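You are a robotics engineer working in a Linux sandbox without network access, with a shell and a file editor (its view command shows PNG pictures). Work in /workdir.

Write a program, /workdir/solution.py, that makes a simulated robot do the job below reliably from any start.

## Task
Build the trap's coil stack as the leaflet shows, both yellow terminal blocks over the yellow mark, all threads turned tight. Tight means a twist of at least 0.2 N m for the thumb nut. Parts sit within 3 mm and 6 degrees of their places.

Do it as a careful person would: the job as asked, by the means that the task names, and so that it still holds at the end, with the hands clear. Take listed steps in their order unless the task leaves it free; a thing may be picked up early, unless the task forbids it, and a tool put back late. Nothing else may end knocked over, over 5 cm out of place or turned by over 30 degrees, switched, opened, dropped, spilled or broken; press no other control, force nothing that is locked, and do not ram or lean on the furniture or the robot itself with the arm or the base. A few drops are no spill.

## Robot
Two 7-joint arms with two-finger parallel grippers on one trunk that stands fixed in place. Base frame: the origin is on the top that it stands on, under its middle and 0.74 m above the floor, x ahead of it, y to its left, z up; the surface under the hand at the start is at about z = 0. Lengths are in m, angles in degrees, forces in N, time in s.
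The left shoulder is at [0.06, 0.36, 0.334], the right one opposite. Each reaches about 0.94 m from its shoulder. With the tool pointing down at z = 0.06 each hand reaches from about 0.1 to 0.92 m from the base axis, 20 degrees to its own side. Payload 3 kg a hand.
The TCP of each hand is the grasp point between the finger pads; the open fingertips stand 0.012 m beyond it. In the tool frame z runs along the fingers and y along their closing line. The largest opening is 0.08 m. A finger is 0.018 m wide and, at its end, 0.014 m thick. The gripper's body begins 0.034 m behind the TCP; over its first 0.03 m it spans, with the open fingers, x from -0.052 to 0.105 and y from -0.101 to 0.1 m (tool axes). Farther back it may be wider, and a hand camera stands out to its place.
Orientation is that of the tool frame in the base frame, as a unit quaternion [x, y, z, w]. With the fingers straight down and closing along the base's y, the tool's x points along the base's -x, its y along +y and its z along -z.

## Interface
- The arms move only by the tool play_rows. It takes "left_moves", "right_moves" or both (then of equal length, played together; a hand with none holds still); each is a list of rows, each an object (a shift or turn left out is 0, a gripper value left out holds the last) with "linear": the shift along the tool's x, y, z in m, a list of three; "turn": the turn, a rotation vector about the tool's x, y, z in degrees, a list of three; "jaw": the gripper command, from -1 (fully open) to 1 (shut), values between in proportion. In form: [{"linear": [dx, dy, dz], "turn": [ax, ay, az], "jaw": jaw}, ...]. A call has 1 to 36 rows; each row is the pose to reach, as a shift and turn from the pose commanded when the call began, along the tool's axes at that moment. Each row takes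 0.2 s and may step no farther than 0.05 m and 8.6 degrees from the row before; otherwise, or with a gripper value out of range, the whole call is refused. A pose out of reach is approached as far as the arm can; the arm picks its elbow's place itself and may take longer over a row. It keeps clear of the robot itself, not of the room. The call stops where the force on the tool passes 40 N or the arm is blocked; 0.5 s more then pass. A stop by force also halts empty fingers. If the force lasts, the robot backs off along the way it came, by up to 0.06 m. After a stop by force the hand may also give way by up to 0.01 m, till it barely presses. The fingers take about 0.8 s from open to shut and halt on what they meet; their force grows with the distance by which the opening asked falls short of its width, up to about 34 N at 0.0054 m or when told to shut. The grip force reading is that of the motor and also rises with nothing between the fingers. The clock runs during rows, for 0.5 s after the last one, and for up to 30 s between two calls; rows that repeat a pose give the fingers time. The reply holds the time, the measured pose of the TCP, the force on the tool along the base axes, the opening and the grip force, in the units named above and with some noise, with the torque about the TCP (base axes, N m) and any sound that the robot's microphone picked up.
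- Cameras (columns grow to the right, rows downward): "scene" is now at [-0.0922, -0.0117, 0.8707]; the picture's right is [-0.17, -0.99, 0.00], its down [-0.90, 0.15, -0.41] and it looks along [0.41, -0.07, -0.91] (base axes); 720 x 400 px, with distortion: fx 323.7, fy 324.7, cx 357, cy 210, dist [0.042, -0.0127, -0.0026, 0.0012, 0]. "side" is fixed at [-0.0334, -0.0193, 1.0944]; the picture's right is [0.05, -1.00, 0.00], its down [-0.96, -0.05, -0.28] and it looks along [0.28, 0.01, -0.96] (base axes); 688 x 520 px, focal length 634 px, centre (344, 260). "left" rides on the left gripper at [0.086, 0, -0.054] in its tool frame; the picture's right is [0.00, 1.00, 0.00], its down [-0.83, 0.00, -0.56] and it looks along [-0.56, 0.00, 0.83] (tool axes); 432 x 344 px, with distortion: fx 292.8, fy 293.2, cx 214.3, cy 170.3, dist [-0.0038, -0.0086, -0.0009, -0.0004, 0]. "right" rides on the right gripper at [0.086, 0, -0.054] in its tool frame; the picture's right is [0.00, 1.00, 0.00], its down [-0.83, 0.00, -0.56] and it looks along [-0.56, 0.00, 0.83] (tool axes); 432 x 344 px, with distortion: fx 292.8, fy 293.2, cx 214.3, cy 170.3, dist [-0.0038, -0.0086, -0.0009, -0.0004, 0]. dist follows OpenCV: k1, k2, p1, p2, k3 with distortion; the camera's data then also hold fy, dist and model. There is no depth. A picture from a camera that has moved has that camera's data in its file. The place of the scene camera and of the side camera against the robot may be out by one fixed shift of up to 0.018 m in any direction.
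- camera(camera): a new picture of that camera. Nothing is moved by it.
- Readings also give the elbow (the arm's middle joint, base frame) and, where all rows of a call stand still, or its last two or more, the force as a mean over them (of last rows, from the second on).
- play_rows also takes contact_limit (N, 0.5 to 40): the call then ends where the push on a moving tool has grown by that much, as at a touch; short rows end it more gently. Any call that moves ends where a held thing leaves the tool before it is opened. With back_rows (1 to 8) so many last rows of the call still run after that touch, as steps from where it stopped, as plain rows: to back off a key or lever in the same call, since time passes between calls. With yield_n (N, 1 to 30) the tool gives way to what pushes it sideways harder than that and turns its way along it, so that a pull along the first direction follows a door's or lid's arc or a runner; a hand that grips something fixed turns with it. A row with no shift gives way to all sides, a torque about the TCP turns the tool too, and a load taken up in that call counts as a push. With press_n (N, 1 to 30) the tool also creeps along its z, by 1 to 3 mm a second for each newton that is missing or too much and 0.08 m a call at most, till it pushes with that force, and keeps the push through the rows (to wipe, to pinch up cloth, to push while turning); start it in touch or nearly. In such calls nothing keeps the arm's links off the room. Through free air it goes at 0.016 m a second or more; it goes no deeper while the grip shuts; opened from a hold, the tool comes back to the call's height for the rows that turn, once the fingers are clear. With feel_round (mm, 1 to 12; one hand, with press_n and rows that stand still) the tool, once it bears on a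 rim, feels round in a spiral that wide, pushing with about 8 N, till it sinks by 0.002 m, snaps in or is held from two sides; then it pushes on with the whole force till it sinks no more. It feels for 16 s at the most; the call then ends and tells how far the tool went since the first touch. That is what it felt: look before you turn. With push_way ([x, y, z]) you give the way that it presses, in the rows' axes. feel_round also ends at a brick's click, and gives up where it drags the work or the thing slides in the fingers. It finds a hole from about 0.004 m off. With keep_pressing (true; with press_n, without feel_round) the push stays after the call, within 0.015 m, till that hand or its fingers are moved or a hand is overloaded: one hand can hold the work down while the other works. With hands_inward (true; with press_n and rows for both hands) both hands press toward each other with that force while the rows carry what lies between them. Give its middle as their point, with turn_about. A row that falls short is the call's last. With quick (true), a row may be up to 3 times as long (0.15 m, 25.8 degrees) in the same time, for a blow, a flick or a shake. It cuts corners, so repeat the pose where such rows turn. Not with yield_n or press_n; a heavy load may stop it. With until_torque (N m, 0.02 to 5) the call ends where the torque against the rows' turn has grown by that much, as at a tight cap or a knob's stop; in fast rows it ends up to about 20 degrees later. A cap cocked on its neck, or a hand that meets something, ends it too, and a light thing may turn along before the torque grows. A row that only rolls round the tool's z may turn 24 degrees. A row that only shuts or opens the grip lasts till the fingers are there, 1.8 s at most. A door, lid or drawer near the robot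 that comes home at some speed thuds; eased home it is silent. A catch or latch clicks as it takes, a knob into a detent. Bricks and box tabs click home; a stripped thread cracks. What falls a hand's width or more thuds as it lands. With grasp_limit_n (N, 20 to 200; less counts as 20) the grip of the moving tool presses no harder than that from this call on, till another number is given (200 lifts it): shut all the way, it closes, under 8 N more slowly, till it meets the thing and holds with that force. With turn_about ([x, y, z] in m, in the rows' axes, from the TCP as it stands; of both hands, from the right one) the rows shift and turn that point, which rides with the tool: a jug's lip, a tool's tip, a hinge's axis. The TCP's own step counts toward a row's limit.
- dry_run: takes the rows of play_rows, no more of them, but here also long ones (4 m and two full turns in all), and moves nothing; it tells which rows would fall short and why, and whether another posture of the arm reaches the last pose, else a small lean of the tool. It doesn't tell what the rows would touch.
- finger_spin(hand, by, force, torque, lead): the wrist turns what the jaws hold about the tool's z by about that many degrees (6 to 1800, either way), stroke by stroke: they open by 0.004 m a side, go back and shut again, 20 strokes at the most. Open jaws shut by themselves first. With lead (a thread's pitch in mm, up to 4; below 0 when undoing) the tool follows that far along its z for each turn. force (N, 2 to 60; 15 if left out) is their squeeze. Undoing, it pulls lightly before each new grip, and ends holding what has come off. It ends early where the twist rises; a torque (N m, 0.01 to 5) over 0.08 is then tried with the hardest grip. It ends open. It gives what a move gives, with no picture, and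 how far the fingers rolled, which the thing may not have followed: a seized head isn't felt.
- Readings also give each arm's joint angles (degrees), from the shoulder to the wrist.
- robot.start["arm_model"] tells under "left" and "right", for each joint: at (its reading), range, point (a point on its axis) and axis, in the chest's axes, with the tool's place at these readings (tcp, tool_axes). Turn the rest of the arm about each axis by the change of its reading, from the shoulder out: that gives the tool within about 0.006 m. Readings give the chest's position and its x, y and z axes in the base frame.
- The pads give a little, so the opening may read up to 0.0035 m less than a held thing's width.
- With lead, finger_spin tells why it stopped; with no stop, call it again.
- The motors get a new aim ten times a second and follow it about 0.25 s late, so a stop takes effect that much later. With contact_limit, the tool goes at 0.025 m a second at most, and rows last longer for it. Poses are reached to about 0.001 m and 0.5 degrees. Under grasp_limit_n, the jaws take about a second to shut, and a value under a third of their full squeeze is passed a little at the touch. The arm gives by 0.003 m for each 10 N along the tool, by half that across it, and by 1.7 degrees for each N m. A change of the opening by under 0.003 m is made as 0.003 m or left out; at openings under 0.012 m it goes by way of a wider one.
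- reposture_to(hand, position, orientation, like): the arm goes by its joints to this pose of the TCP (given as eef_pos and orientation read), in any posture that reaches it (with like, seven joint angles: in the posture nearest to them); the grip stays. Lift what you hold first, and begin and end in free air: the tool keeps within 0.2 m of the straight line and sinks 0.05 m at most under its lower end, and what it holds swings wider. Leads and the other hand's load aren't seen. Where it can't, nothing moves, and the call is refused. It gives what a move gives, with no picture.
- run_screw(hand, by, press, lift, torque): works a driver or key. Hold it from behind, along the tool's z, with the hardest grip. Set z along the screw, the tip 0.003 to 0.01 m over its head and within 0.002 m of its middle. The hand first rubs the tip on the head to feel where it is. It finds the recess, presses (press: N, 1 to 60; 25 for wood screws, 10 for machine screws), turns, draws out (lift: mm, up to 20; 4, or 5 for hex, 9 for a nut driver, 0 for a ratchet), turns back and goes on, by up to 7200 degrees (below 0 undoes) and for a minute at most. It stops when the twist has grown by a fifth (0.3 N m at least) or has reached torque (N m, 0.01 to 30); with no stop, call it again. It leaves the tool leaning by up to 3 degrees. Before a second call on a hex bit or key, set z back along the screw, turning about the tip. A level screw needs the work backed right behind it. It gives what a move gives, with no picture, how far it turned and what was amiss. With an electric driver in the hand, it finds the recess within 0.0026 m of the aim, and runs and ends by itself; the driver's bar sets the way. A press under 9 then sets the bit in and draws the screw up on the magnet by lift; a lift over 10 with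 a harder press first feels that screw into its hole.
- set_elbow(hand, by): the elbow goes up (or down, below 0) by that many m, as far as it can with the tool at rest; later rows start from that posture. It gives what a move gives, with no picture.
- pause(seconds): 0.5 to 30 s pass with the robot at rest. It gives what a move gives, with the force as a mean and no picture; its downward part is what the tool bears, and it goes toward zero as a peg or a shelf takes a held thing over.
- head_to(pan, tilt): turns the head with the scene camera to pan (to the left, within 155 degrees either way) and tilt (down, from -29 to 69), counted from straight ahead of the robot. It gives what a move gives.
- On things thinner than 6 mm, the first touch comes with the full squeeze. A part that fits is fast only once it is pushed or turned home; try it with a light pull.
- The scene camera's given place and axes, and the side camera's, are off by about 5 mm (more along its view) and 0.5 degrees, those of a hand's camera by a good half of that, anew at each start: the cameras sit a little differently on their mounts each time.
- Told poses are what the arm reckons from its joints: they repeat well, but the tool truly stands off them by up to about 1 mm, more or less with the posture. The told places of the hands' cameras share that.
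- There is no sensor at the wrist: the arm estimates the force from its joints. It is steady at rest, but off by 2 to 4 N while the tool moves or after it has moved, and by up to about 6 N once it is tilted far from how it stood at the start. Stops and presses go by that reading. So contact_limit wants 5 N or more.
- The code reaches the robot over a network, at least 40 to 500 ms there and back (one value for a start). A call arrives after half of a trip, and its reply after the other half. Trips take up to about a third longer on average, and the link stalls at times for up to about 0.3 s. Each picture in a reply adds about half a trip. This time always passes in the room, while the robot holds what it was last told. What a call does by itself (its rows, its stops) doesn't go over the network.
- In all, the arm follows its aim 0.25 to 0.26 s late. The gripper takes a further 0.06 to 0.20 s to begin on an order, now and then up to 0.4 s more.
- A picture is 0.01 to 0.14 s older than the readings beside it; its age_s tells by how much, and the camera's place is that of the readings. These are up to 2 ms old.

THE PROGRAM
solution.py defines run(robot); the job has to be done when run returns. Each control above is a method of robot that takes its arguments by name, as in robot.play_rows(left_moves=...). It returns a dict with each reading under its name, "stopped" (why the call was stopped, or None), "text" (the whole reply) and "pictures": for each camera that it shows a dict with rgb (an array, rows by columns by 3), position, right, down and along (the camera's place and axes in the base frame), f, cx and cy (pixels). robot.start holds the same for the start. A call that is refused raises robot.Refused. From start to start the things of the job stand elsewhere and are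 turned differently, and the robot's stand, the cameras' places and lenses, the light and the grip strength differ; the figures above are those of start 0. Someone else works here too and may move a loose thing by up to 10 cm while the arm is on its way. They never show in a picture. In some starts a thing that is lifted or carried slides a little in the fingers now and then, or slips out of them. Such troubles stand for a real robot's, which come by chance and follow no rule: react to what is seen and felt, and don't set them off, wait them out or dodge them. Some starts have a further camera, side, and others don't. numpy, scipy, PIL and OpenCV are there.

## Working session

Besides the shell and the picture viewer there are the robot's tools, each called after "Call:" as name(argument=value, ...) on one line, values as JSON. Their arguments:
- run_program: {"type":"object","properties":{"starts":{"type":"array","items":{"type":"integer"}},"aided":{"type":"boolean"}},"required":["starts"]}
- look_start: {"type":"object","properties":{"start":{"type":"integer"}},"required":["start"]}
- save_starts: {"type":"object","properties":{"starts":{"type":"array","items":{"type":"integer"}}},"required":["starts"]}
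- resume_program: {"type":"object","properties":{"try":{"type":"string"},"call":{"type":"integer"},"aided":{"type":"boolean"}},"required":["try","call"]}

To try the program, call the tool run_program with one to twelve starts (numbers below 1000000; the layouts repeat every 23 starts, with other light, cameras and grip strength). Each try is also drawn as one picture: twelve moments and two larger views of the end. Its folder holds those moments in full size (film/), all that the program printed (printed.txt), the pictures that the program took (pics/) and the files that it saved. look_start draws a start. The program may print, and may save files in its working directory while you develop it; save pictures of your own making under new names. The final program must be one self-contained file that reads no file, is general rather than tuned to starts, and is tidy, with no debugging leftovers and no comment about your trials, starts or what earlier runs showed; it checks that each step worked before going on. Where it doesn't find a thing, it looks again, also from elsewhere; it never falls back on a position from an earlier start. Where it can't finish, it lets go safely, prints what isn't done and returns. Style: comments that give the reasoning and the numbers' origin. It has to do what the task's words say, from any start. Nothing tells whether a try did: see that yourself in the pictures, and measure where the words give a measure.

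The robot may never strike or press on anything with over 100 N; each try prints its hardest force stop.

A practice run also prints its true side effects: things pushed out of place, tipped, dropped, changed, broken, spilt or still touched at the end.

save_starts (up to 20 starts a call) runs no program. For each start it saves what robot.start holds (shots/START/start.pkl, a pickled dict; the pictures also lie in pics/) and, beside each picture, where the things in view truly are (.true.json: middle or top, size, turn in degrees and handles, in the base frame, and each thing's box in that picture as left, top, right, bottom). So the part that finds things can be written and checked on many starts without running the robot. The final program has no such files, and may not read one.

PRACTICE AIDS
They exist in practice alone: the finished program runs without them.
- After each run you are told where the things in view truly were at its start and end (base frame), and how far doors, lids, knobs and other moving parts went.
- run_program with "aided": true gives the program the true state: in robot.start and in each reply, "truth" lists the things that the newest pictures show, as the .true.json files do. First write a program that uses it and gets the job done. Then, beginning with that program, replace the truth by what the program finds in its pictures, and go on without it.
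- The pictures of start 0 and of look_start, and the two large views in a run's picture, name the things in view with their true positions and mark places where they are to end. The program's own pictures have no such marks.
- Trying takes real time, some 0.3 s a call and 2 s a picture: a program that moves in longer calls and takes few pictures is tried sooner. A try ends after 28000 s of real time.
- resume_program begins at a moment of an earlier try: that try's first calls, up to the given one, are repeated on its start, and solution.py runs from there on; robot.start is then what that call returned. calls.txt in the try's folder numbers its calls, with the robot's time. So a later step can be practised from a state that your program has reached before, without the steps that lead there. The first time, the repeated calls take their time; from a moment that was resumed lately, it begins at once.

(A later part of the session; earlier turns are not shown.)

```bash
cd /workdir; cat src/00_head.py src/10_parts.py src/20_vision.py
```

```text
"""Builds the trap's coil stack on its four rods."""
import collections
import copy
import functools
import itertools
import math

import cv2
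import numpy as np
from scipy.optimize import least_squares
from scipy.spatial.transform import Rotation

MM = 0.001


class Trouble(Exception):
    """A step did not work; the text says what was seen or felt."""


class Refusal(Trouble):
    """The robot would not take a call, and nothing has moved."""


# ---------------------------------------------------------------- poses (4 x 4 matrices)

inv = np.linalg.inv


def frame(axes, origin=(0, 0, 0)):
    pose = np.eye(4)
    pose[:3, :3], pose[:3, 3] = axes, origin
    return pose


def spin(axis, radians):
    """Rotation matrices about x, y or z, for one angle or an array of them."""
    k = "xyz".index(axis)
    i, j = (k + 1) % 3, (k + 2) % 3
    out = np.zeros(np.shape(radians) + (3, 3))
    out[..., i, i] = out[..., j, j] = np.cos(radians)
    out[..., j, i] = np.sin(radians)
    out[..., i, j] = -out[..., j, i]
    out[..., k, k] = 1
    return out


def shift(x=0.0, y=0.0, z=0.0):
    return frame(np.eye(3), (x, y, z))


def turn(axis, degrees):
    return frame(spin(axis, math.radians(degrees)))


def level(x, y, z, yaw):
    return shift(x, y, z) @ turn("z", yaw)


def nudge(six):
    """The pose for a shift (m) and a rotation vector (radians)."""
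    return frame(cv2.Rodrigues(np.array(six[3:], float))[0], six[:3])


def offset(start, end):
    """The inverse of nudge: from start to end, in start's axes."""
    step = inv(start) @ end
    return np.r_[step[:3, 3], Rotation.from_matrix(step[:3, :3]).as_rotvec()]


def size_of(way):
    """An offset as one length, with its turn counted at 0.1 m from the axis."""
    return np.linalg.norm(way * [1, 1, 1, 0.1, 0.1, 0.1])


def raised(pose, height):
    return shift(z=height) @ pose


def at_height(pose, height):
    return raised(pose, height - pose[2, 3])


def apply(pose, points):
    return points @ pose[:3, :3].T + pose[:3, 3]


def heading(pose):
    return math.degrees(math.atan2(pose[1, 0] - pose[0, 1], pose[0, 0] + pose[1, 1]))


def slant(pose):
    """Degrees between a pose's z axis and the upright."""
    return math.degrees(math.acos(min(1.0, max(-1.0, pose[2, 2]))))


def apart(a, b):
    """Level distance between two poses."""
    return math.hypot(*(a[:2, 3] - b[:2, 3]))


def wrap(degrees, period=360):
    return (degrees + period / 2) % period - period / 2


# Fingers down, closing along y, the hand's camera looking along x.
DOWN = turn("y", 180)


# ---------------------------------------------------------------- the parts
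# Sizes are in mm and were measured from close pictures of the parts. Each part's frame lies in
# the middle of its underside, with x along its length; terminal blocks and the mark are at -y.

class Solid:
    """An upright box (size: length and width) or cylinder (size: radius), with holes in it."""

    def __init__(self, x, y, size, low, high, holes=()):
        self.edged = True
        self.round = np.isscalar(size)
        self.middle = np.array([x, y, (low + high) / 2]) * MM
        self.half = np.array([*([size, size] if self.round else np.divide(size, 2)), (high - low) / 2]) * MM
        self.holes = holes

    def edges(self, eye, spacing):
        """Points along the edges that an eye may see, and the edges' directions there."""
        def line(a, b):
            length = np.linalg.norm(b - a)
            share = np.linspace(0, 1, 3 + int(length / spacing))[1:-1, None]
            return self.middle + a + share * (b - a), np.tile((b - a) / length, (len(share), 1))

        up = np.array([0, 0, self.half[2]])
        if self.round:
            radius = self.half[0]
            angle = np.linspace(0, 2 * np.pi, 10 + int(6 * radius / spacing), endpoint=False)
            ring = spin("z", angle)
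            pieces = [(self.middle + ring[:, :, 0] * radius + end, ring[:, :, 1]) for end in (up, -up)]
            dx, dy = (eye - self.middle)[:2]
            grazing = math.acos(radius / max(math.hypot(dx, dy), radius))
            posts = spin("z", math.atan2(dy, dx) + np.array([grazing, -grazing]))[:, :, 0] * radius
        else:
            posts = np.array([(1, 1, 0), (-1, 1, 0), (-1, -1, 0), (1, -1, 0)]) * self.half
            pieces = [line(posts[k - 1] + end, posts[k] + end) for k in range(4) for end in (up, -up)]
        return pieces + [line(post - up, post + up) for post in posts]

    def crossing(self, points, ways):
        """How far along each ray it enters and leaves this solid."""
        points = points - self.middle
        ways = np.where(np.abs(ways) < 1e-9, 1e-9, ways)
        enter = (-np.sign(ways) * self.half - points) / ways
        leave = (np.sign(ways) * self.half - points) / ways
        if self.round:
            a, b = (ways[:, :2] ** 2).sum(1), (points * ways)[:, :2].sum(1)
            root = np.sqrt(np.maximum(b * b - a * ((points[:, :2] ** 2).sum(1) - self.half[0] ** 2), 0))
            enter[:, :2], leave[:, :2] = ((-b - root) / a)[:, None], ((-b + root) / a)[:, None]
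        return enter.max(1), leave.min(1)

    def hides(self, points, eye):
        ways = eye - points
        ways /= np.linalg.norm(ways, axis=1)[:, None]
        enter, leave = self.crossing(points, ways)
        enter = np.maximum(enter, 0)
        hidden = leave - enter > 0.3 * MM
        for hole in self.holes:
            first, last = hole.crossing(points, ways)
            hidden &= (first > enter + 0.1 * MM) | (last < leave - 0.1 * MM)
        return hidden

    def screen(self, place):
        """A copy at a place that only hides things, 1 mm larger since parts have that much play."""
        other = copy.copy(self)
        other.middle, other.half, other.holes, other.edged = apply(place, self.middle), self.half + MM, (), False
        return other

    def corners(self):
        return self.middle + np.array(list(itertools.product((-1, 1), repeat=3))) * self.half


def outline(solids, eye, spacing):
    """The points on the edges of these solids that the eye does see, and their directions."""
    pieces = [piece for solid in solids if solid.edged
              for each in (solid, *solid.holes) for piece in each.edges(eye, spacing)]
    points, ways = (np.vstack(part) for part in zip(*pieces))
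    seen = ~np.any([solid.hides(points, eye) for solid in solids], axis=0)
    return points[seen], ways[seen]


RODS = [(47, 36), (-47, 36), (-47, -36), (47, -36)]
BASE_TOP, ROD_TOP = 14, 108


def tube(x, y, outer, inner, low, high):
    return Solid(x, y, outer, low, high, [Solid(x, y, inner, low, high)])


def plate(hole, middle_hole):
    holes = [Solid(x, y, hole, 0, 5) for x, y in RODS] + [Solid(0, 0, middle_hole, 0, 5)]
    return Solid(0, 0, (118, 96), 0, 5, holes)


class Grip:
    """A way to take a part: the hand's turns against it, the width that the jaws read on it, the
    place on it to which the fingertips go, and the most that the hand may lean."""

    def __init__(self, turns, width, tips, lean=90):
        self.turns, self.width, self.tips, self.lean = turns, width * MM, np.array(tips) * MM, lean
        self.opening = min(self.width + 15 * MM, 0.08)


class Kind:
    """One kind of part.

    solids: its shape; the first of them gives the outline by which it is searched for.
    tint: its colour against the mat round it, as (log R/G, log B/G, log G), and the spread of that.
    period: the turn (degrees) after which it looks the same; 0 for a round part.
    grips: how it is taken to be put on; then the spare ways, to move it from where that cannot be done.
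    yellow: where its terminal block or mark is."""

    def __init__(self, name, solids, tint, spread, period, *grips, count=1, yellow=None):
        self.name, self.solids, self.period, self.count, self.yellow = name, solids, period, count, yellow
        self.tint, self.spread = np.array(tint), np.array(spread)
        self.grips, self.grip = grips, grips[0] if grips else None
        self.corners = np.vstack([solid.corners() for solid in solids])
        self.half = np.abs(self.corners).max(0) * [1, 1, 0.5]
        self.radius = math.hypot(*self.half[:2]) if period else self.half[0]
        self.small = self.radius < 0.05
        first = solids[0]
        # The ways in which it may rest: the pose, the outline's half sizes and the outline's height.
        self.rests = [(np.eye(4), first.half[:1 if first.round else 2], first.middle[2] + first.half[2])]


ANY_TURN = range(0, 360, 15)
# The base plate's rim is bevelled, so its outline lies 2 mm under its top; the rods' tips taper.
BASE = Kind("base", [Solid(0, 0, (180, 150), 0, BASE_TOP - 2), Solid(0, -59, (34, 12), BASE_TOP, BASE_TOP + 0.1),
                     *(Solid(x, y, 2.9, BASE_TOP, ROD_TOP - 3.5) for x, y in RODS)],
            (0.15, 0.35, 0.3), (0.15, 0.45, 0.9), 360, yellow=(0, -59, BASE_TOP))
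COIL = [plate(4.1, 21), tube(0, 0, 37.5, 21, 5, 20), tube(0, 0, 36.2, 21, 20, 22), tube(0, 0, 25.5, 21, 22, 22.1),
        Solid(0, -43.3, (26, 8.4), 5, 16.5), *(tube(x, y, 6.9, 4.1, 5, 22) for x, y in RODS)]
# A coil is taken across its winding, between the bosses and clear of the terminal block; or by the winding's wall.
COIL_GRIPS = Grip((90, 270, 78, 102, 258, 282), 74, (0, 0, 6.5)), Grip((0, 180), 17, (0, 28.5, 8), 15)
RED = Kind("red coil", COIL, (1.2, 0.05, -0.8), (0.45, 0.5, 0.7), 360, *COIL_GRIPS, yellow=(0, -44, 16))
BLUE = Kind("blue coil", COIL, (-0.18, 0.72, -0.45), (0.22, 0.3, 0.6), 360, *COIL_GRIPS, yellow=(0, -44, 16))
CRADLE = Kind("cell cradle", [plate(3.5, 7.8), Solid(0, 0, (79.4, 31.5), 5, 16, [Solid(0, 0, (72, 24.5), 5, 16)])],
              (0.37, -0.1, 0.1), (0.12, 0.17, 0.5), 180,
              Grip((0, 180), 31, (0, 0, 6.5)), Grip((90, 270), 3.5, (37.9, 0, 9), 15))
CLAMP = Kind("clamp plate", [plate(3.7, 16), tube(0, 0, 20.3, 16, 5, 19.5)],
             (0.22, 0.15, -0.75), (0.16, 0.32, 0.45), 180, Grip(ANY_TURN, 40, (0, 0, 6.5)))
# The cell is 70 mm long with its chamfered caps. It is held above the 11 mm that go into the pocket.
CELL = Kind("glass cell", [Solid(0, 0, (58, 22), 0, 22), *(Solid(x, 0, (5.2, 20.4), 0, 22) for x in (-31.6, 31.6))],
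            (0.13, 0.3, 0.3), (0.1, 0.25, 0.55), 180, Grip((0, 180), 21.5, (0, 0, 12.5)), Grip((90, 270), 69, (0, 0, 8)))
# A sleeve is held by its top, since the rod comes through it toward the palm.
SLEEVE = Kind("spacer sleeve", [tube(0, 0, 8, 3.9, 0, 27.6)], (0.2, 0.15, 0.25), (0.1, 0.15, 0.55), 0,
              Grip(ANY_TURN, 15, (0, 0, 18.5)), Grip((0, 180), 15, (0, 0, 3)), Grip((90, 270), 27, (0, 0, 5.5)), count=4)
SLEEVE.rests.append((shift(-0.014, 0, 0.008) @ turn("y", 90), np.array([0.014, 0.008]), 0.008))
NUT = Kind("thumb nut", [tube(0, 0, 12.5, 3.1, 5, 15), tube(0, 0, 7.7, 3.4, 0, 5)],
           (0.42, -0.5, 0.1), (0.18, 0.3, 0.7), 0,
           Grip(ANY_TURN, 25, (0, 0, 4)), Grip((0, 180), 25, (0, 0, 3)), Grip((90, 270), 14, (0, 0, 6)), count=4)
# A nut that has fallen may lean on the edges of its boss and head, stand like a wheel, or be on its head.
ON_BOSS = shift(-7.2 * MM, 0, 5.6 * MM) @ turn("y", 46.2)
ON_RIM = shift(-0.01, 0, 0.0125) @ turn("y", 90)
HEADSTAND = shift(z=0.015) @ turn("y", 180)
NUT.rests.append((ON_RIM, np.array([0.005, 0.0125]), 0.0125))
KINDS = [RED, BLUE, CRADLE, CLAMP, CELL, NUT, SLEEVE]  # the large ones first

# The leaflet's steps 2 to 8: each part and its place on the base.
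STEPS = ([(RED, shift(z=0.014)), (CRADLE, shift(z=0.036)), (CELL, shift(z=0.041))]
         + [(SLEEVE, shift(x * MM, y * MM, 0.041)) for x, y in RODS]
         + [(BLUE, shift(z=0.069)), (CLAMP, shift(z=0.091))]
         + [(NUT, shift(x * MM, y * MM, 0.096)) for x, y in RODS[::2] + RODS[1::2]])  # crosswise

FLOORS = (0.014, 0.041, 0.074, 0.096)  # the top faces of the base and of the upper three plates

# The leaflet itself: a board that leans back by 30 degrees from its lower edge.
LEAFLET = [Solid(0, 151.5, (420, 303), -1, 0)]
LEAFLET_LEAN = turn("x", 60)

# The base is fixed to the bench, and so tells where the room is: the wall, the duct along it, and
# the ruler and the tape measure at its foot, all with a margin.
WALL = [Solid(0, 915, (4000, 1000), 0, 2000), Solid(0, 885, (4000, 1000), 270, 2000)]
TOOLS = [Solid(-450, 345, (340, 70), 0, 5), Solid(535, 350, 55, 0, 75)]


class Thing:
    """A part and where it is. Of a sighting, share tells how many edges fit and merit how sure it is."""

    def __init__(self, kind, pose, share=0.0, merit=0.0):
        self.kind, self.pose, self.share, self.merit = kind, pose, share, merit

    def middle(self):
        return self.pose @ shift(z=self.kind.half[2])

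    def holds(self, other):
        """Whether the other's middle lies within this part's outline."""
        return (np.abs(offset(self.middle(), other.middle())[:2]) < self.kind.half[:2] + 2 * MM).all()

    def upright(self):
        return slant(self.pose) < 45

    def lying(self):
        return 45 <= slant(self.pose) < 135

    def lowest(self):
        """The height of its lowest point."""
        up = np.abs(self.pose[2, :3])
        return min(apply(self.pose, solid.middle)[2] - solid.half[2] * up[2]
                   - (solid.half[0] * math.hypot(*up[:2]) if solid.round else solid.half[:2] @ up[:2])
                   for solid in self.kind.solids)

    def footing(self):
        """The level pose under its middle, with x along its length."""
        along = self.pose[:, 2 if self.lying() else 0]
        return level(*self.middle()[:2, 3], self.lowest(), math.degrees(math.atan2(along[1], along[0])))


# ---------------------------------------------------------------- seeing

NEAREST = 0.01  # what is nearer to a camera than this is out of its view


def sample(image, pixels):
    """The image's values at these pixel places (any leading shape)."""
    flat = pixels.astype(np.float32).reshape(len(pixels), -1, 2)
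    values = cv2.remap(image, flat, None, cv2.INTER_LINEAR, borderMode=cv2.BORDER_REPLICATE)
    return values.reshape(pixels.shape[:-1] + image.shape[2:])


def blur(image, sigma):
    return cv2.GaussianBlur(image, (0, 0), sigma)


def edge_field(image, faint):
    """Each pixel's edge as a vector of twice its direction, near 1 long wherever it is not faint.

    So an edge counts the same whatever its contrast and whichever side is the brighter."""
    dx, dy = (cv2.Sobel(image, cv2.CV_32F, *order, scale=1 / 8) for order in ((1, 0), (0, 1)))
    field = np.dstack([(dx * dx - dy * dy).sum(2), 2 * (dx * dy).sum(2)])
    return field / ((dx * dx + dy * dy).sum(2) + faint ** 2)[..., None]


class View:
    """A picture and its camera. mount is the error in the camera's told place, once known."""

    def __init__(self, picture, mount=np.eye(4)):
        self.image = blur(picture["rgb"].astype(np.float32), 0.6)
        self.size = np.array(self.image.shape[1::-1])
        self.focal = np.array([picture["f"], picture.get("fy", picture["f"])])
        self.centre = np.array([picture["cx"], picture["cy"]])
< truncated lines 346-486 >
...([about_x, about_y, about_z])] + 1e-6


def refine(view, solids, pose, spread, leeway, axes=None):
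    """The pose near the given one that suits the picture, and the share of its edges that were found.

    Edges are sought up to leeway (m) away. The spreads count in the frame axes, or in the pose's own."""
    axes = pose if axes is None else axes
    before, after = inv(view.pose) @ axes, inv(axes) @ pose
    window = leeway * view.focal[0] / np.linalg.norm((before @ after)[:3, 3])
    numbers, share = fit([view], solids, lambda six, _: before @ nudge(six) @ after, spread, window)
    return axes @ nudge(numbers) @ after, share


def search(view, alike, half, height):
    """Level poses at which an outline (half sizes; one for a circle) of a part's colour shows, best first.

    The picture is redrawn from above on the outline's plane, and there the outline is tried at
    every place and turn: edges along it, the colour inside it and not round it."""
    cell = float(max(max(half) / 22, (view.pose[2, 3] - height) / view.focal[0], 0.8 * MM))
    border = view.on_plane(np.array(list(itertools.product((0, 0.5, 1), repeat=2))) * view.size, height)[:, :2]
    reach = 1.8 * view.pose[2, 3]  # up to 60 degrees aslant
    low, high = np.clip([border.min(0), border.max(0)], view.pose[:2, 3] - reach, view.pose[:2, 3] + reach)
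    margin = int(1.15 * np.linalg.norm(half) / cell) + 6
    xs, ys = (np.arange(a - margin * cell, b + margin * cell, cell) for a, b in zip(low, high))
    pixels = view.project(np.dstack([*np.meshgrid(xs, ys), np.full((len(ys), len(xs)), height)]))
    shown = sample(view.open, pixels)
    tinted = sample(alike, pixels) * shown
    # Only where there is some of the colour is the costly part done.
    some = cv2.blur(tinted, (int(1.6 * min(half) / cell),) * 2) > 0.15
    _, _, boxes, _ = cv2.connectedComponentsWithStats(cv2.dilate(some.astype(np.uint8), np.ones((5, 5))))
    grid = np.dstack(np.meshgrid(*[np.arange(-margin, margin + 1) * cell] * 2))
    yaws = np.arange(0, 180, math.degrees(2.5 * cell / max(half))) if len(half) == 2 else [0]
    stencils = [stencil(grid @ spin("z", math.radians(yaw))[:2, :2], half, cell, yaw) for yaw in yaws]
    found = []
    for left, top, width, depth, _ in boxes[1:]:
        left, top = max(left - margin, 0), max(top - margin, 0)
        area = np.s_[top:top + depth + 2 * margin, left:left + width + 2 * margin]
        if min(shown[area].shape) <= 2 * margin:
            continue
        layers = np.dstack([edge_field(sample(view.logs, pixels[area]), 0.03) * shown[area][..., None], tinted[area]])
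        scores = np.array([cv2.matchTemplate(layers, each, cv2.TM_CCORR) for each in stencils])
        best = scores.max(0)
        peaks = (best == cv2.dilate(best, np.ones((9, 9)))) & (best > 0.5)
        for row, column in np.argwhere(peaks):
            pose = level(xs[left + margin + column], ys[top + margin + row], 0, yaws[scores[:, row, column].argmax()])
            found.append((best[row, column], pose))
    return [pose for _, pose in sorted(found, key=lambda each: -each[0])]


def stencil(grid, half, cell, yaw):
    """Weights for edge_field and likeness that score about 2 on a perfect outline."""
    if len(half) == 1:
        outside, facing = np.linalg.norm(grid, axis=2) - half[0], np.arctan2(grid[..., 1], grid[..., 0])
    else:
        beyond = np.abs(grid) - half
        outside, facing = beyond.max(2), beyond.argmax(2) * np.pi / 2 + math.radians(yaw)
    rim = np.exp(-(outside / (1.2 * cell)) ** 2)
    inside = (outside < 0) & (outside > -0.5 * min(half))
    around = (outside > 2 * cell) & (outside < 6 * cell)
    return np.dstack([np.cos(2 * facing) * rim / rim.sum(), np.sin(2 * facing) * rim / rim.sum(),
                      inside / inside.sum() - 0.7 * around / around.sum()]).astype(np.float32)


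def likeness(view, kind, lenient):
    """From 0 to 1, how well each pixel's colour suits the kind.

    Small parts are of metal or glass and mirror what is round them. So from close by, where
    their shape tells enough, it pays to be lenient: any colour but the mat's counts for something."""
    suits = np.exp(-(((view.tints - kind.tint) / kind.spread) ** 2).sum(2) / 4)
    least = 0.45 if lenient else 0
    return ((least + (1 - least) * suits) * view.strange).astype(np.float32)


def resemblance(view, kind, pose, alike, amiss):
    """From 0 to 1: the part's colour shows on it, nothing amiss round it, and enough of it is in view."""
    eye = apply(inv(pose), view.pose[:3, 3])
    rim = view.project(apply(pose, outline(kind.solids, eye, 0.004)[0]))
    margin = 3 + 0.1 * np.ptp(rim, axis=0).max()
    pixels = np.dstack(np.meshgrid(*np.linspace(rim.min(0) - margin, rim.max(0) + margin, 48).T))
    behind = apply(inv(pose), view.on_plane(pixels, -0.03))
    hit = np.array([solid.hides(behind, eye).reshape(48, 48) for solid in kind.solids])
    shown, body = sample(view.open, pixels) > 0.99, hit.any(0)
    wide, narrow = (cv2.dilate(body.astype(np.uint8), np.ones((size, size))) for size in (9, 3))
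    own, around = hit[0] & ~hit[1:].any(0) & shown, (wide > narrow) & shown
    if own.sum() < 10 or around.sum() < 10 or shown[body].mean() < 0.65:
        return 0.0
    return sample(alike, pixels)[own].mean() * (1 - sample(amiss, pixels)[around].mean())


def best_fit(view, kind, starts, spread, leeways, axes=None):
    """The best of several fits, each from another pose or with another leeway."""
    return max((refine(view, kind.solids, start, spread, leeway, axes) for start in starts for leeway in leeways),
               key=lambda each: each[1])


def right_way_round(view, kind, pose):
    """An outline leaves two turns, and the yellow patch tells them apart. Gives None if it does not."""
    turns = [pose, pose @ turn("z", 180)]
    patch = (np.array(kind.yellow) + np.outer(range(-8, 9, 2), (1, 0, 0))) * MM
    spots = np.array([apply(each, patch) for each in turns])
    yellowness = np.median(-sample(view.tints, view.project(spots))[..., 1], 1)
    yellowness[view.shows(spots).mean(1) < 0.7] = 0.25  # out of sight: between yes and no
    return turns[yellowness.argmax()] if abs(yellowness[0] - yellowness[1]) > 0.15 else None


def relief(view, nut):
    """The mean span of the log brightness from an upright nut's hole to its rim.

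    On that plain face it is under 0.25. It is more if the nut is on its head, with the boss there."""
    spokes = spin("z", np.radians(ANY_TURN))[:, None, :, 0] * np.linspace(5.2, 10.4, 9)[:, None] + [0, 0, 15]
    spokes = apply(nut, spokes * MM)
    spans = np.ptp(sample(view.logs, view.project(spokes)).mean(2), axis=1)[view.shows(spokes).all(1)]
    return spans.mean() if len(spans) >= 8 else 0.0


def faces(tubes, eye, points):
    """What each ray from the eye meets first: 0 for nothing, 1 for a hole, then each tube's end and side."""
    ways = points - eye
    nearest, face = np.full(len(ways), np.inf), np.zeros(len(ways), int)
    for k, solid in enumerate(tubes):
        enter, leave = solid.crossing(eye[None], ways)
        out = np.hypot(*(eye + enter[:, None] * ways)[:, :2].T)
        first = (enter < leave) & (enter < nearest)
        met = np.select([out < solid.holes[0].half[0], out < solid.half[0] - 1e-5], [1, 2 + 2 * k], 3 + 2 * k)
        nearest[first], face[first] = enter[first], met[first]
    return face


def settle(view, nut, flipped):
    """How a roughly sighted nut truly lies.

    From aslant its four ways of resting look much alike. So each is fitted at every turn, and judged
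    by its edges and by how much of the picture's shading its faces account for. From straight above
    the boss does not show, and flipped tells whether the nut was on its head when last seen."""
    eye, head, floor = view.pose[:3, 3], NUT.solids[0].middle, nut.lowest()
    spot = apply(nut.pose, head)
    sight = (eye - spot) / np.linalg.norm(eye - spot)
    aslant = sight[2] < math.cos(math.radians(15))
    if nut.upright() and nut.share > 0.8 and relief(view, nut.pose) < 0.2 and (aslant or not flipped):
        return nut
    disc = np.array([each for each in itertools.product(range(-20, 21), repeat=2) if math.hypot(*each) <= 20])
    disc = disc * MM * view.focal[0] / np.linalg.norm(eye - spot)
    centre = view.project(spot)
    brass = np.clip(view.tints[..., 0] - view.tints[..., 1] - 0.25, 0, 0.4) * view.open
    for _ in range(3):
        centre = centre + np.average(disc, 0, sample(brass, centre + disc) + 1e-6)
    pixels = (centre + disc)[sample(view.open, centre + disc) > 0.99]
    if len(pixels) < 0.9 * len(disc):
        return nut
    shade = sample(view.image, pixels) @ [1, 0, -1]  # red less blue, so that shadows on the mat count little
    behind = view.on_plane(pixels, floor - 0.03)

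    def fitted(rest, yaw=0):
        footing = level(*view.on_plane(centre, floor + apply(rest, head)[2])[0, :2], floor, yaw)
        pose, share = refine(view, NUT.solids, footing @ rest, spreads(3, 3, 0, 0, 0, 12), 3 * MM, footing)
        face = faces(NUT.solids, apply(inv(pose), eye), apply(inv(pose), behind))
        means = np.bincount(face, shade) / np.maximum(np.bincount(face), 1)
        return Thing(NUT, pose, share, share * (1 - np.var(shade - means[face]) / np.var(shade)) ** 2)

    ends = fitted(np.eye(4)), fitted(HEADSTAND)
    best = max(*ends, *(fitted(rest, yaw) for rest in (ON_BOSS, ON_RIM) for yaw in range(0, 360, 30)),
               key=lambda each: each.merit)
    if best in ends:
        bonus = 0.08 * (relief(view, ends[0].pose) > 0.25) + (flipped and not aslant)
        best = ends[1] if ends[1].merit + bonus > ends[0].merit else ends[0]
    alike = likeness(view, NUT, lenient=False)
    best.merit = max(nut.merit, best.merit * resemblance(view, NUT, best.pose, alike, alike / 2))
    return best


def candidates(view, kind, toppled=False):
    """Where a part of this kind may lie on the table; with toppled, also on its side or its head."""
    alike = likeness(view, kind, lenient=kind.small and view.pose[2, 3] < 0.22)
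    for rest, half, height in kind.rests if toppled else kind.rests[:1]:
        for footing in search(view, alike, half, height)[:kind.count + 2]:
            footing = right_way_round(view, kind, footing) if kind.yellow else footing
            if footing is not None:
                pose, share = best_fit(view, kind, [footing @ rest], spreads(4, 4, 0, 0, 0, 5 * (len(half) - 1)),
                                       [3 * MM] if kind.small else [3 * MM, 7 * MM], footing)
                # From aslant a toppled part looks much like a standing one, which is the likelier.
                odds = 1 if slant(rest) < 45 else 0.85
                yield Thing(kind, pose, share, odds * share * resemblance(view, kind, pose, alike, view.strange))


def perched(view, kind):
    """Where a dropped part may have come to rest on other things, at any height up to the rods' tips.

    Its size in the picture tells how high it is. A long part may lean, so its fit starts from many
    leans; but where it fits nearly as well lying flat on the base or on a plate, that is the likelier."""
    alike = likeness(view, kind, lenient=False)
    leans = [turn("z", way) @ turn("x", lean) @ turn("z", -way)
             for lean, ways in ((0, 1), (11, 6), (24, 10)) for way in np.arange(ways) * 360 / ways]
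    spread = spreads(10, 10, 12, *[8 if kind.period else 1] * 2, 5)
    for floor, (rest, half, height) in itertools.product(FLOORS, kind.rests):
        for footing in search(view, alike, half, floor + height)[:4 if kind.small else 1]:
            footing = raised(footing, floor)
            starts = [footing @ lean @ rest for lean in (leans if kind.period else leans[:1])]
            pose, _ = best_fit(view, kind, starts, spread, [0.1 * kind.radius + 2 * MM], footing)
            pose = right_way_round(view, kind, pose) if kind.yellow else pose
            if pose is None:
                continue
            pose, share = refine(view, kind.solids, pose, spread, 2.5 * MM, footing)
            if kind.small:
                footing = at_height(Thing(kind, pose).footing(), floor)
                flat, its_share = refine(view, kind.solids, footing @ rest, spreads(4, 4, 0, 0, 0, 3), 3 * MM, footing)
                if its_share > share - 0.12:
                    pose, share = flat, max(its_share, share) + 0.1
            if share > (0.7 if kind.small else 0.5):
                yield Thing(kind, pose, share, 0.75 * share * resemblance(view, kind, pose, alike, alike / 2))


def sightings(view, things, expected=()):
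    """Those candidates that are real. Where they overlap, plates win, and then merit.

    Odd light can spoil a part's colour, so where one is expected its edges are enough."""
    found, taken = [], np.zeros(view.open.shape, bool)
    for thing in sorted(things, key=lambda each: (each.kind.small and each.lowest() < 3 * MM, -each.merit)):
        due = any(each.kind is thing.kind and apart(each.pose, thing.pose) < 0.015 for each in expected)
        if thing.merit > 0.22 or due and thing.merit > 0.05 and thing.share > 0.6:
            patch = view.patch(apply(thing.pose, thing.kind.solids[0].corners()))
            if taken[patch].mean() < 0.25:
                found.append(thing)
                taken |= patch
    return found


def find_leaflet(view):
    """The level pose of the leaflet's lower edge, or None.

    Every place and turn before the robot is tried: the board's outline has to lie on edges,
    with mat in front of it and none on it."""
    field, mat = blur(edge_field(view.logs, 0.04), 2.5), blur(view.mat, 2)
    points, ways = outline(LEAFLET, np.array([0, 0.16, 1]), 0.035)
    points, ahead = apply(LEAFLET_LEAN, points), apply(LEAFLET_LEAN, points + ways * 0.01)
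    across = np.linspace(-0.2, 0.2, 9)
    before = np.c_[across, np.full(9, -0.02), np.zeros(9)]
    board = apply(LEAFLET_LEAN, np.array([(x, y, 0) for x in across for y in (0.02, 0.1)]))
    places = np.array(list(itertools.product(np.arange(0.2, 0.75, 0.01), np.arange(-0.45, 0.45, 0.012), [0])))
    best = (-1, None)
    for yaw in range(-155, -24, 2):
        def seen(where, some):
            return view.project(where[:, None] + apply(turn("z", yaw), some))

        likely = places[sample(mat, seen(places, before)).mean(1) - sample(mat, seen(places, board)).mean(1) > 0.6]
        if len(likely):
            at = seen(likely, points)
            dx, dy = np.moveaxis(seen(likely, ahead) - at, 2, 0)
            facing = 2 * np.arctan2(dx, -dy)
            score = (sample(field, at) * np.dstack([np.cos(facing), np.sin(facing)])).sum(2).mean(1)
            best = max(best, (score.max(), level(*likely[score.argmax()], yaw)), key=lambda each: each[0])
    if best[1] is None:
        return None
    pose, share = refine(view, LEAFLET, best[1] @ LEAFLET_LEAN, spreads(15, 15, 5, 1.5, 0.5, 3), 0.02, best[1])
    edge = pose @ inv(LEAFLET_LEAN)
    return level(*edge[:2, 3], 0, heading(edge)) if share > 0.45 else None
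```

```bash
cd /workdir; sed -n 34,180p src/20_vision.py
```

```text
        self.centre = np.array([picture["cx"], picture["cy"]])
        self.lens = np.array(picture.get("dist", np.zeros(5)), float)
        axes = np.stack([picture[name] for name in ("right", "down", "along")], 1)
        self.told = frame(Rotation.from_matrix(axes).as_matrix(), picture["position"])
        self.pose = self.told @ mount
        self.open = np.zeros(self.image.shape[:2], np.float32)  # 1 where nothing known is in the way
        self.open[3:-3, 3:-3] = 1
        self.logs = np.log(self.image + 4)
        self.colour = self.logs @ np.array([[1, 0, 0], [-1, -1, 1], [0, 1, 0]], np.float32)

    def pixels(self, points):
        """Where points given in the camera's own frame show (OpenCV's lens model, kept to where it holds)."""
        plain = points[..., :2] / np.maximum(points[..., 2:], NEAREST)
        x, y = np.moveaxis(np.clip(plain, -1.3, 1.3), -1, 0)
        k1, k2, p1, p2, k3 = self.lens
        r2 = x * x + y * y
        k = r2 * (k1 + r2 * (k2 + r2 * k3))
        bent = np.stack([x * k + 2 * p1 * x * y + p2 * (r2 + 2 * x * x),
                         y * k + 2 * p2 * x * y + p1 * (r2 + 2 * y * y)], -1)
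        return (plain + bent) * self.focal + self.centre

    def project(self, points):
        return self.pixels(apply(inv(self.pose), points))

    def on_plane(self, pixels, height):
        """Where these pixels meet a level plane."""
        matrix = np.array([[self.focal[0], 0, self.centre[0]], [0, self.focal[1], self.centre[1]], [0, 0, 1]])
        rays = cv2.undistortPoints(np.array(pixels, float).reshape(-1, 1, 2), matrix, self.lens)[:, 0]
        rays = np.c_[rays, np.ones(len(rays))] @ self.pose[:3, :3].T
        return self.pose[:3, 3] + rays * (height - self.pose[2, 3]) / np.minimum(rays[:, 2:], -1e-3)

    def shows(self, points):
        return sample(self.open, self.project(points)) > 0.99

    def patch(self, corners):
        """The pixels behind which the convex thing with these corners lies; it may reach past the camera."""
        points = apply(inv(self.pose), corners)
        front, back = points[points[:, 2] > NEAREST], points[points[:, 2] <= NEAREST]
        cuts = [a + (b - a) * (NEAREST - a[2]) / (b[2] - a[2]) for a in front for b in back]
        mask = np.zeros(self.open.shape, np.uint8)
        if len(front):
            hull = cv2.convexHull(self.pixels(np.vstack([front, *cuts])).round().astype(np.int32))
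            cv2.fillConvexPoly(mask, hull, 1)
        return mask > 0

    def cover(self, corners):
        self.open[cv2.dilate(self.patch(corners).astype(np.uint8), np.ones((5, 5))) > 0] = 0

    def keep_to(self, wanted):
        """Leaves out the pixels that look at places on the table which are not wanted."""
        coarse = np.dstack(np.meshgrid(*(np.arange(2, length, 4) for length in self.size)))
        keep = wanted(self.on_plane(coarse, 0.01)).reshape(coarse.shape[:2]).astype(np.float32)
        self.open *= cv2.resize(keep, tuple(self.size), interpolation=cv2.INTER_NEAREST)

    def mat(self):
        """1 on the mat: the greenest of what shows, and all that joins on to it without an edge.

        Glare and shadow change the mat's colour as much as a part does, but softly."""
        red, blue, _ = np.moveaxis(blur(self.colour, 1.0), 2, 0)
        purple = np.where(np.abs(blue) < 0.55, red + 0.25 * blue, 1)
        green = purple < np.percentile(purple[self.open > 0], 5) + 0.15
        rough = np.linalg.norm(blur(self.logs, 1.2) - blur(self.logs, 2.5), axis=2)
        smooth = ((rough < 0.008 + 2.5 * np.median(rough)) * self.open).astype(np.uint8)
        _, patches = cv2.connectedComponents(cv2.morphologyEx(cv2.erode(smooth, np.ones((3, 3))), cv2.MORPH_OPEN, np.ones((7, 7))))
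        greenness = np.bincount(patches.ravel(), green.ravel()) / np.bincount(patches.ravel())
        return (green | ((greenness > 0.1)[patches] & (patches > 0))).astype(np.float32)

    def tints(self):
        """Each pixel's colour less that of the mat round it, which takes out the light's colour."""
        weight = cv2.erode(self.mat * self.open, np.ones((5, 5)))[..., None]
        small = cv2.resize(np.dstack([self.colour * weight, weight]), None, fx=1 / 8, fy=1 / 8,
                           interpolation=cv2.INTER_AREA)
        small = blur(small, 2) + 0.02 * blur(small, 8) + 1e-4 * small.mean((0, 1))
        return self.colour - cv2.resize(small[..., :3] / (small[..., 3:] + 1e-12), tuple(self.size))

    def strange(self):
        """From 0 on the mat to 1 on other things. Brightness counts least, because of shadows."""
        return np.clip(np.linalg.norm(self.tints * np.float32([16, 7, 2.5]), axis=2) - 1, 0, 1)

    def edges_near(self, pose, solids, window):
        """For points on a shape's edges, the picture's strongest edge within a window (pixels).

        Gives the points, where their edges are, the normals there, and which have an edge at all.
        The pose is that of the shape in the camera's frame."""
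        eye = inv(pose)[:3, 3]
        points, ways = outline(solids, eye, 7 * np.linalg.norm(eye) / self.focal[0])
        at = self.pixels(apply(pose, points))
        along = self.pixels(apply(pose, points + ways * 1e-4)) - at
        length = np.linalg.norm(along, axis=1)
        usable = (sample(self.open, at) > 0.99) & (length > 0.3 * np.median(length))  # not seen end-on
        if not usable.any():
            return points[usable], at[usable], at[usable], usable[usable]
        points, at, along = points[usable], at[usable], (along / (length[:, None] + 1e-12))[usable]
        normal = along[:, ::-1] * [1, -1]
        steps = np.arange(-window - 1, window + 1.01, 0.25)
        lines = at[:, None] + steps[:, None] * normal[:, None]
        profile = sum(sample(self.image, lines + k * along[:, None]) for k in (-1, 0, 1)) / 3
        slope, steps = np.linalg.norm(profile[:, 4:] - profile[:, :-4], axis=2), steps[2:-2]
        peak = (slope[:, 1:-1] >= slope[:, 2:]) & (slope[:, 1:-1] >= slope[:, :-2])
        merit = peak * slope[:, 1:-1] * np.exp(-(steps[1:-1] / window) ** 2)
        rows, best = np.arange(len(points)), merit.argmax(1) + 1
        before, top, after = (slope[rows, best + k] for k in (-1, 0, 1))
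        place = steps[best] + 0.125 * (before - after) / np.minimum(before - 2 * top + after, -1e-6)
        clear = peak.any(1) & (top > 1.5 + 0.03 * profile.mean((1, 2)))  # above the picture's grain
        return points, at + place[:, None] * normal, normal, clear


def fit(views, solids, placing, spread, window):
    """Finds the numbers for which a shape's edges lie best on the edges in the pictures.

    placing(numbers, view) is the shape's pose in that camera's frame; the numbers are expected
    to be 0, give or take spread. Gives them, and the share of edge points that then have an edge
    within a pixel."""
    spread = np.array(spread, float)
    numbers = np.zeros(len(spread))
    for width in np.geomspace(max(window, 2), 1.5, 6):
        matches = [view.edges_near(placing(numbers, view), solids, width) for view in views]
        clear = np.concatenate([match[3] for match in matches])
        if clear.sum() < 8:
            return numbers, 0.0

        def misses(trial):
            return np.concatenate([((view.pixels(apply(placing(trial, view), points)) - at) * normal).sum(1)
                                   for view, (points, at, normal, _) in zip(views, matches)])[clear]

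        miss = misses(numbers)
        slopes = np.stack([(misses(numbers + step) - miss) / 0.01 for step in np.diag(spread) * 0.01], 1)
        change = np.zeros(len(spread))
        for _ in range(5):  # least squares with Cauchy weights, so that stray edges count little
            weight = 1 / (1 + ((miss + slopes @ change) / (width / 3)) ** 2) / (width / 2) ** 2
            change = -np.linalg.solve(slopes.T * weight @ slopes + np.eye(len(spread)),
                                      slopes.T * weight @ miss + numbers / spread)
        numbers = numbers + change * spread
    return numbers, (np.abs(misses(numbers)) < 1).sum() / len(clear)


def spreads(x, y, z, about_x, about_y, about_z):
    """Spreads for fit, from mm and degrees."""
    return np.r_[np.array([x, y, z]) * MM, np.radians([about_x, about_y, about_z])] + 1e-6


def refine(view, solids, pose, spread, leeway, axes=None):
    """The pose near the given one that suits the picture, and the share of its edges that were found.
```

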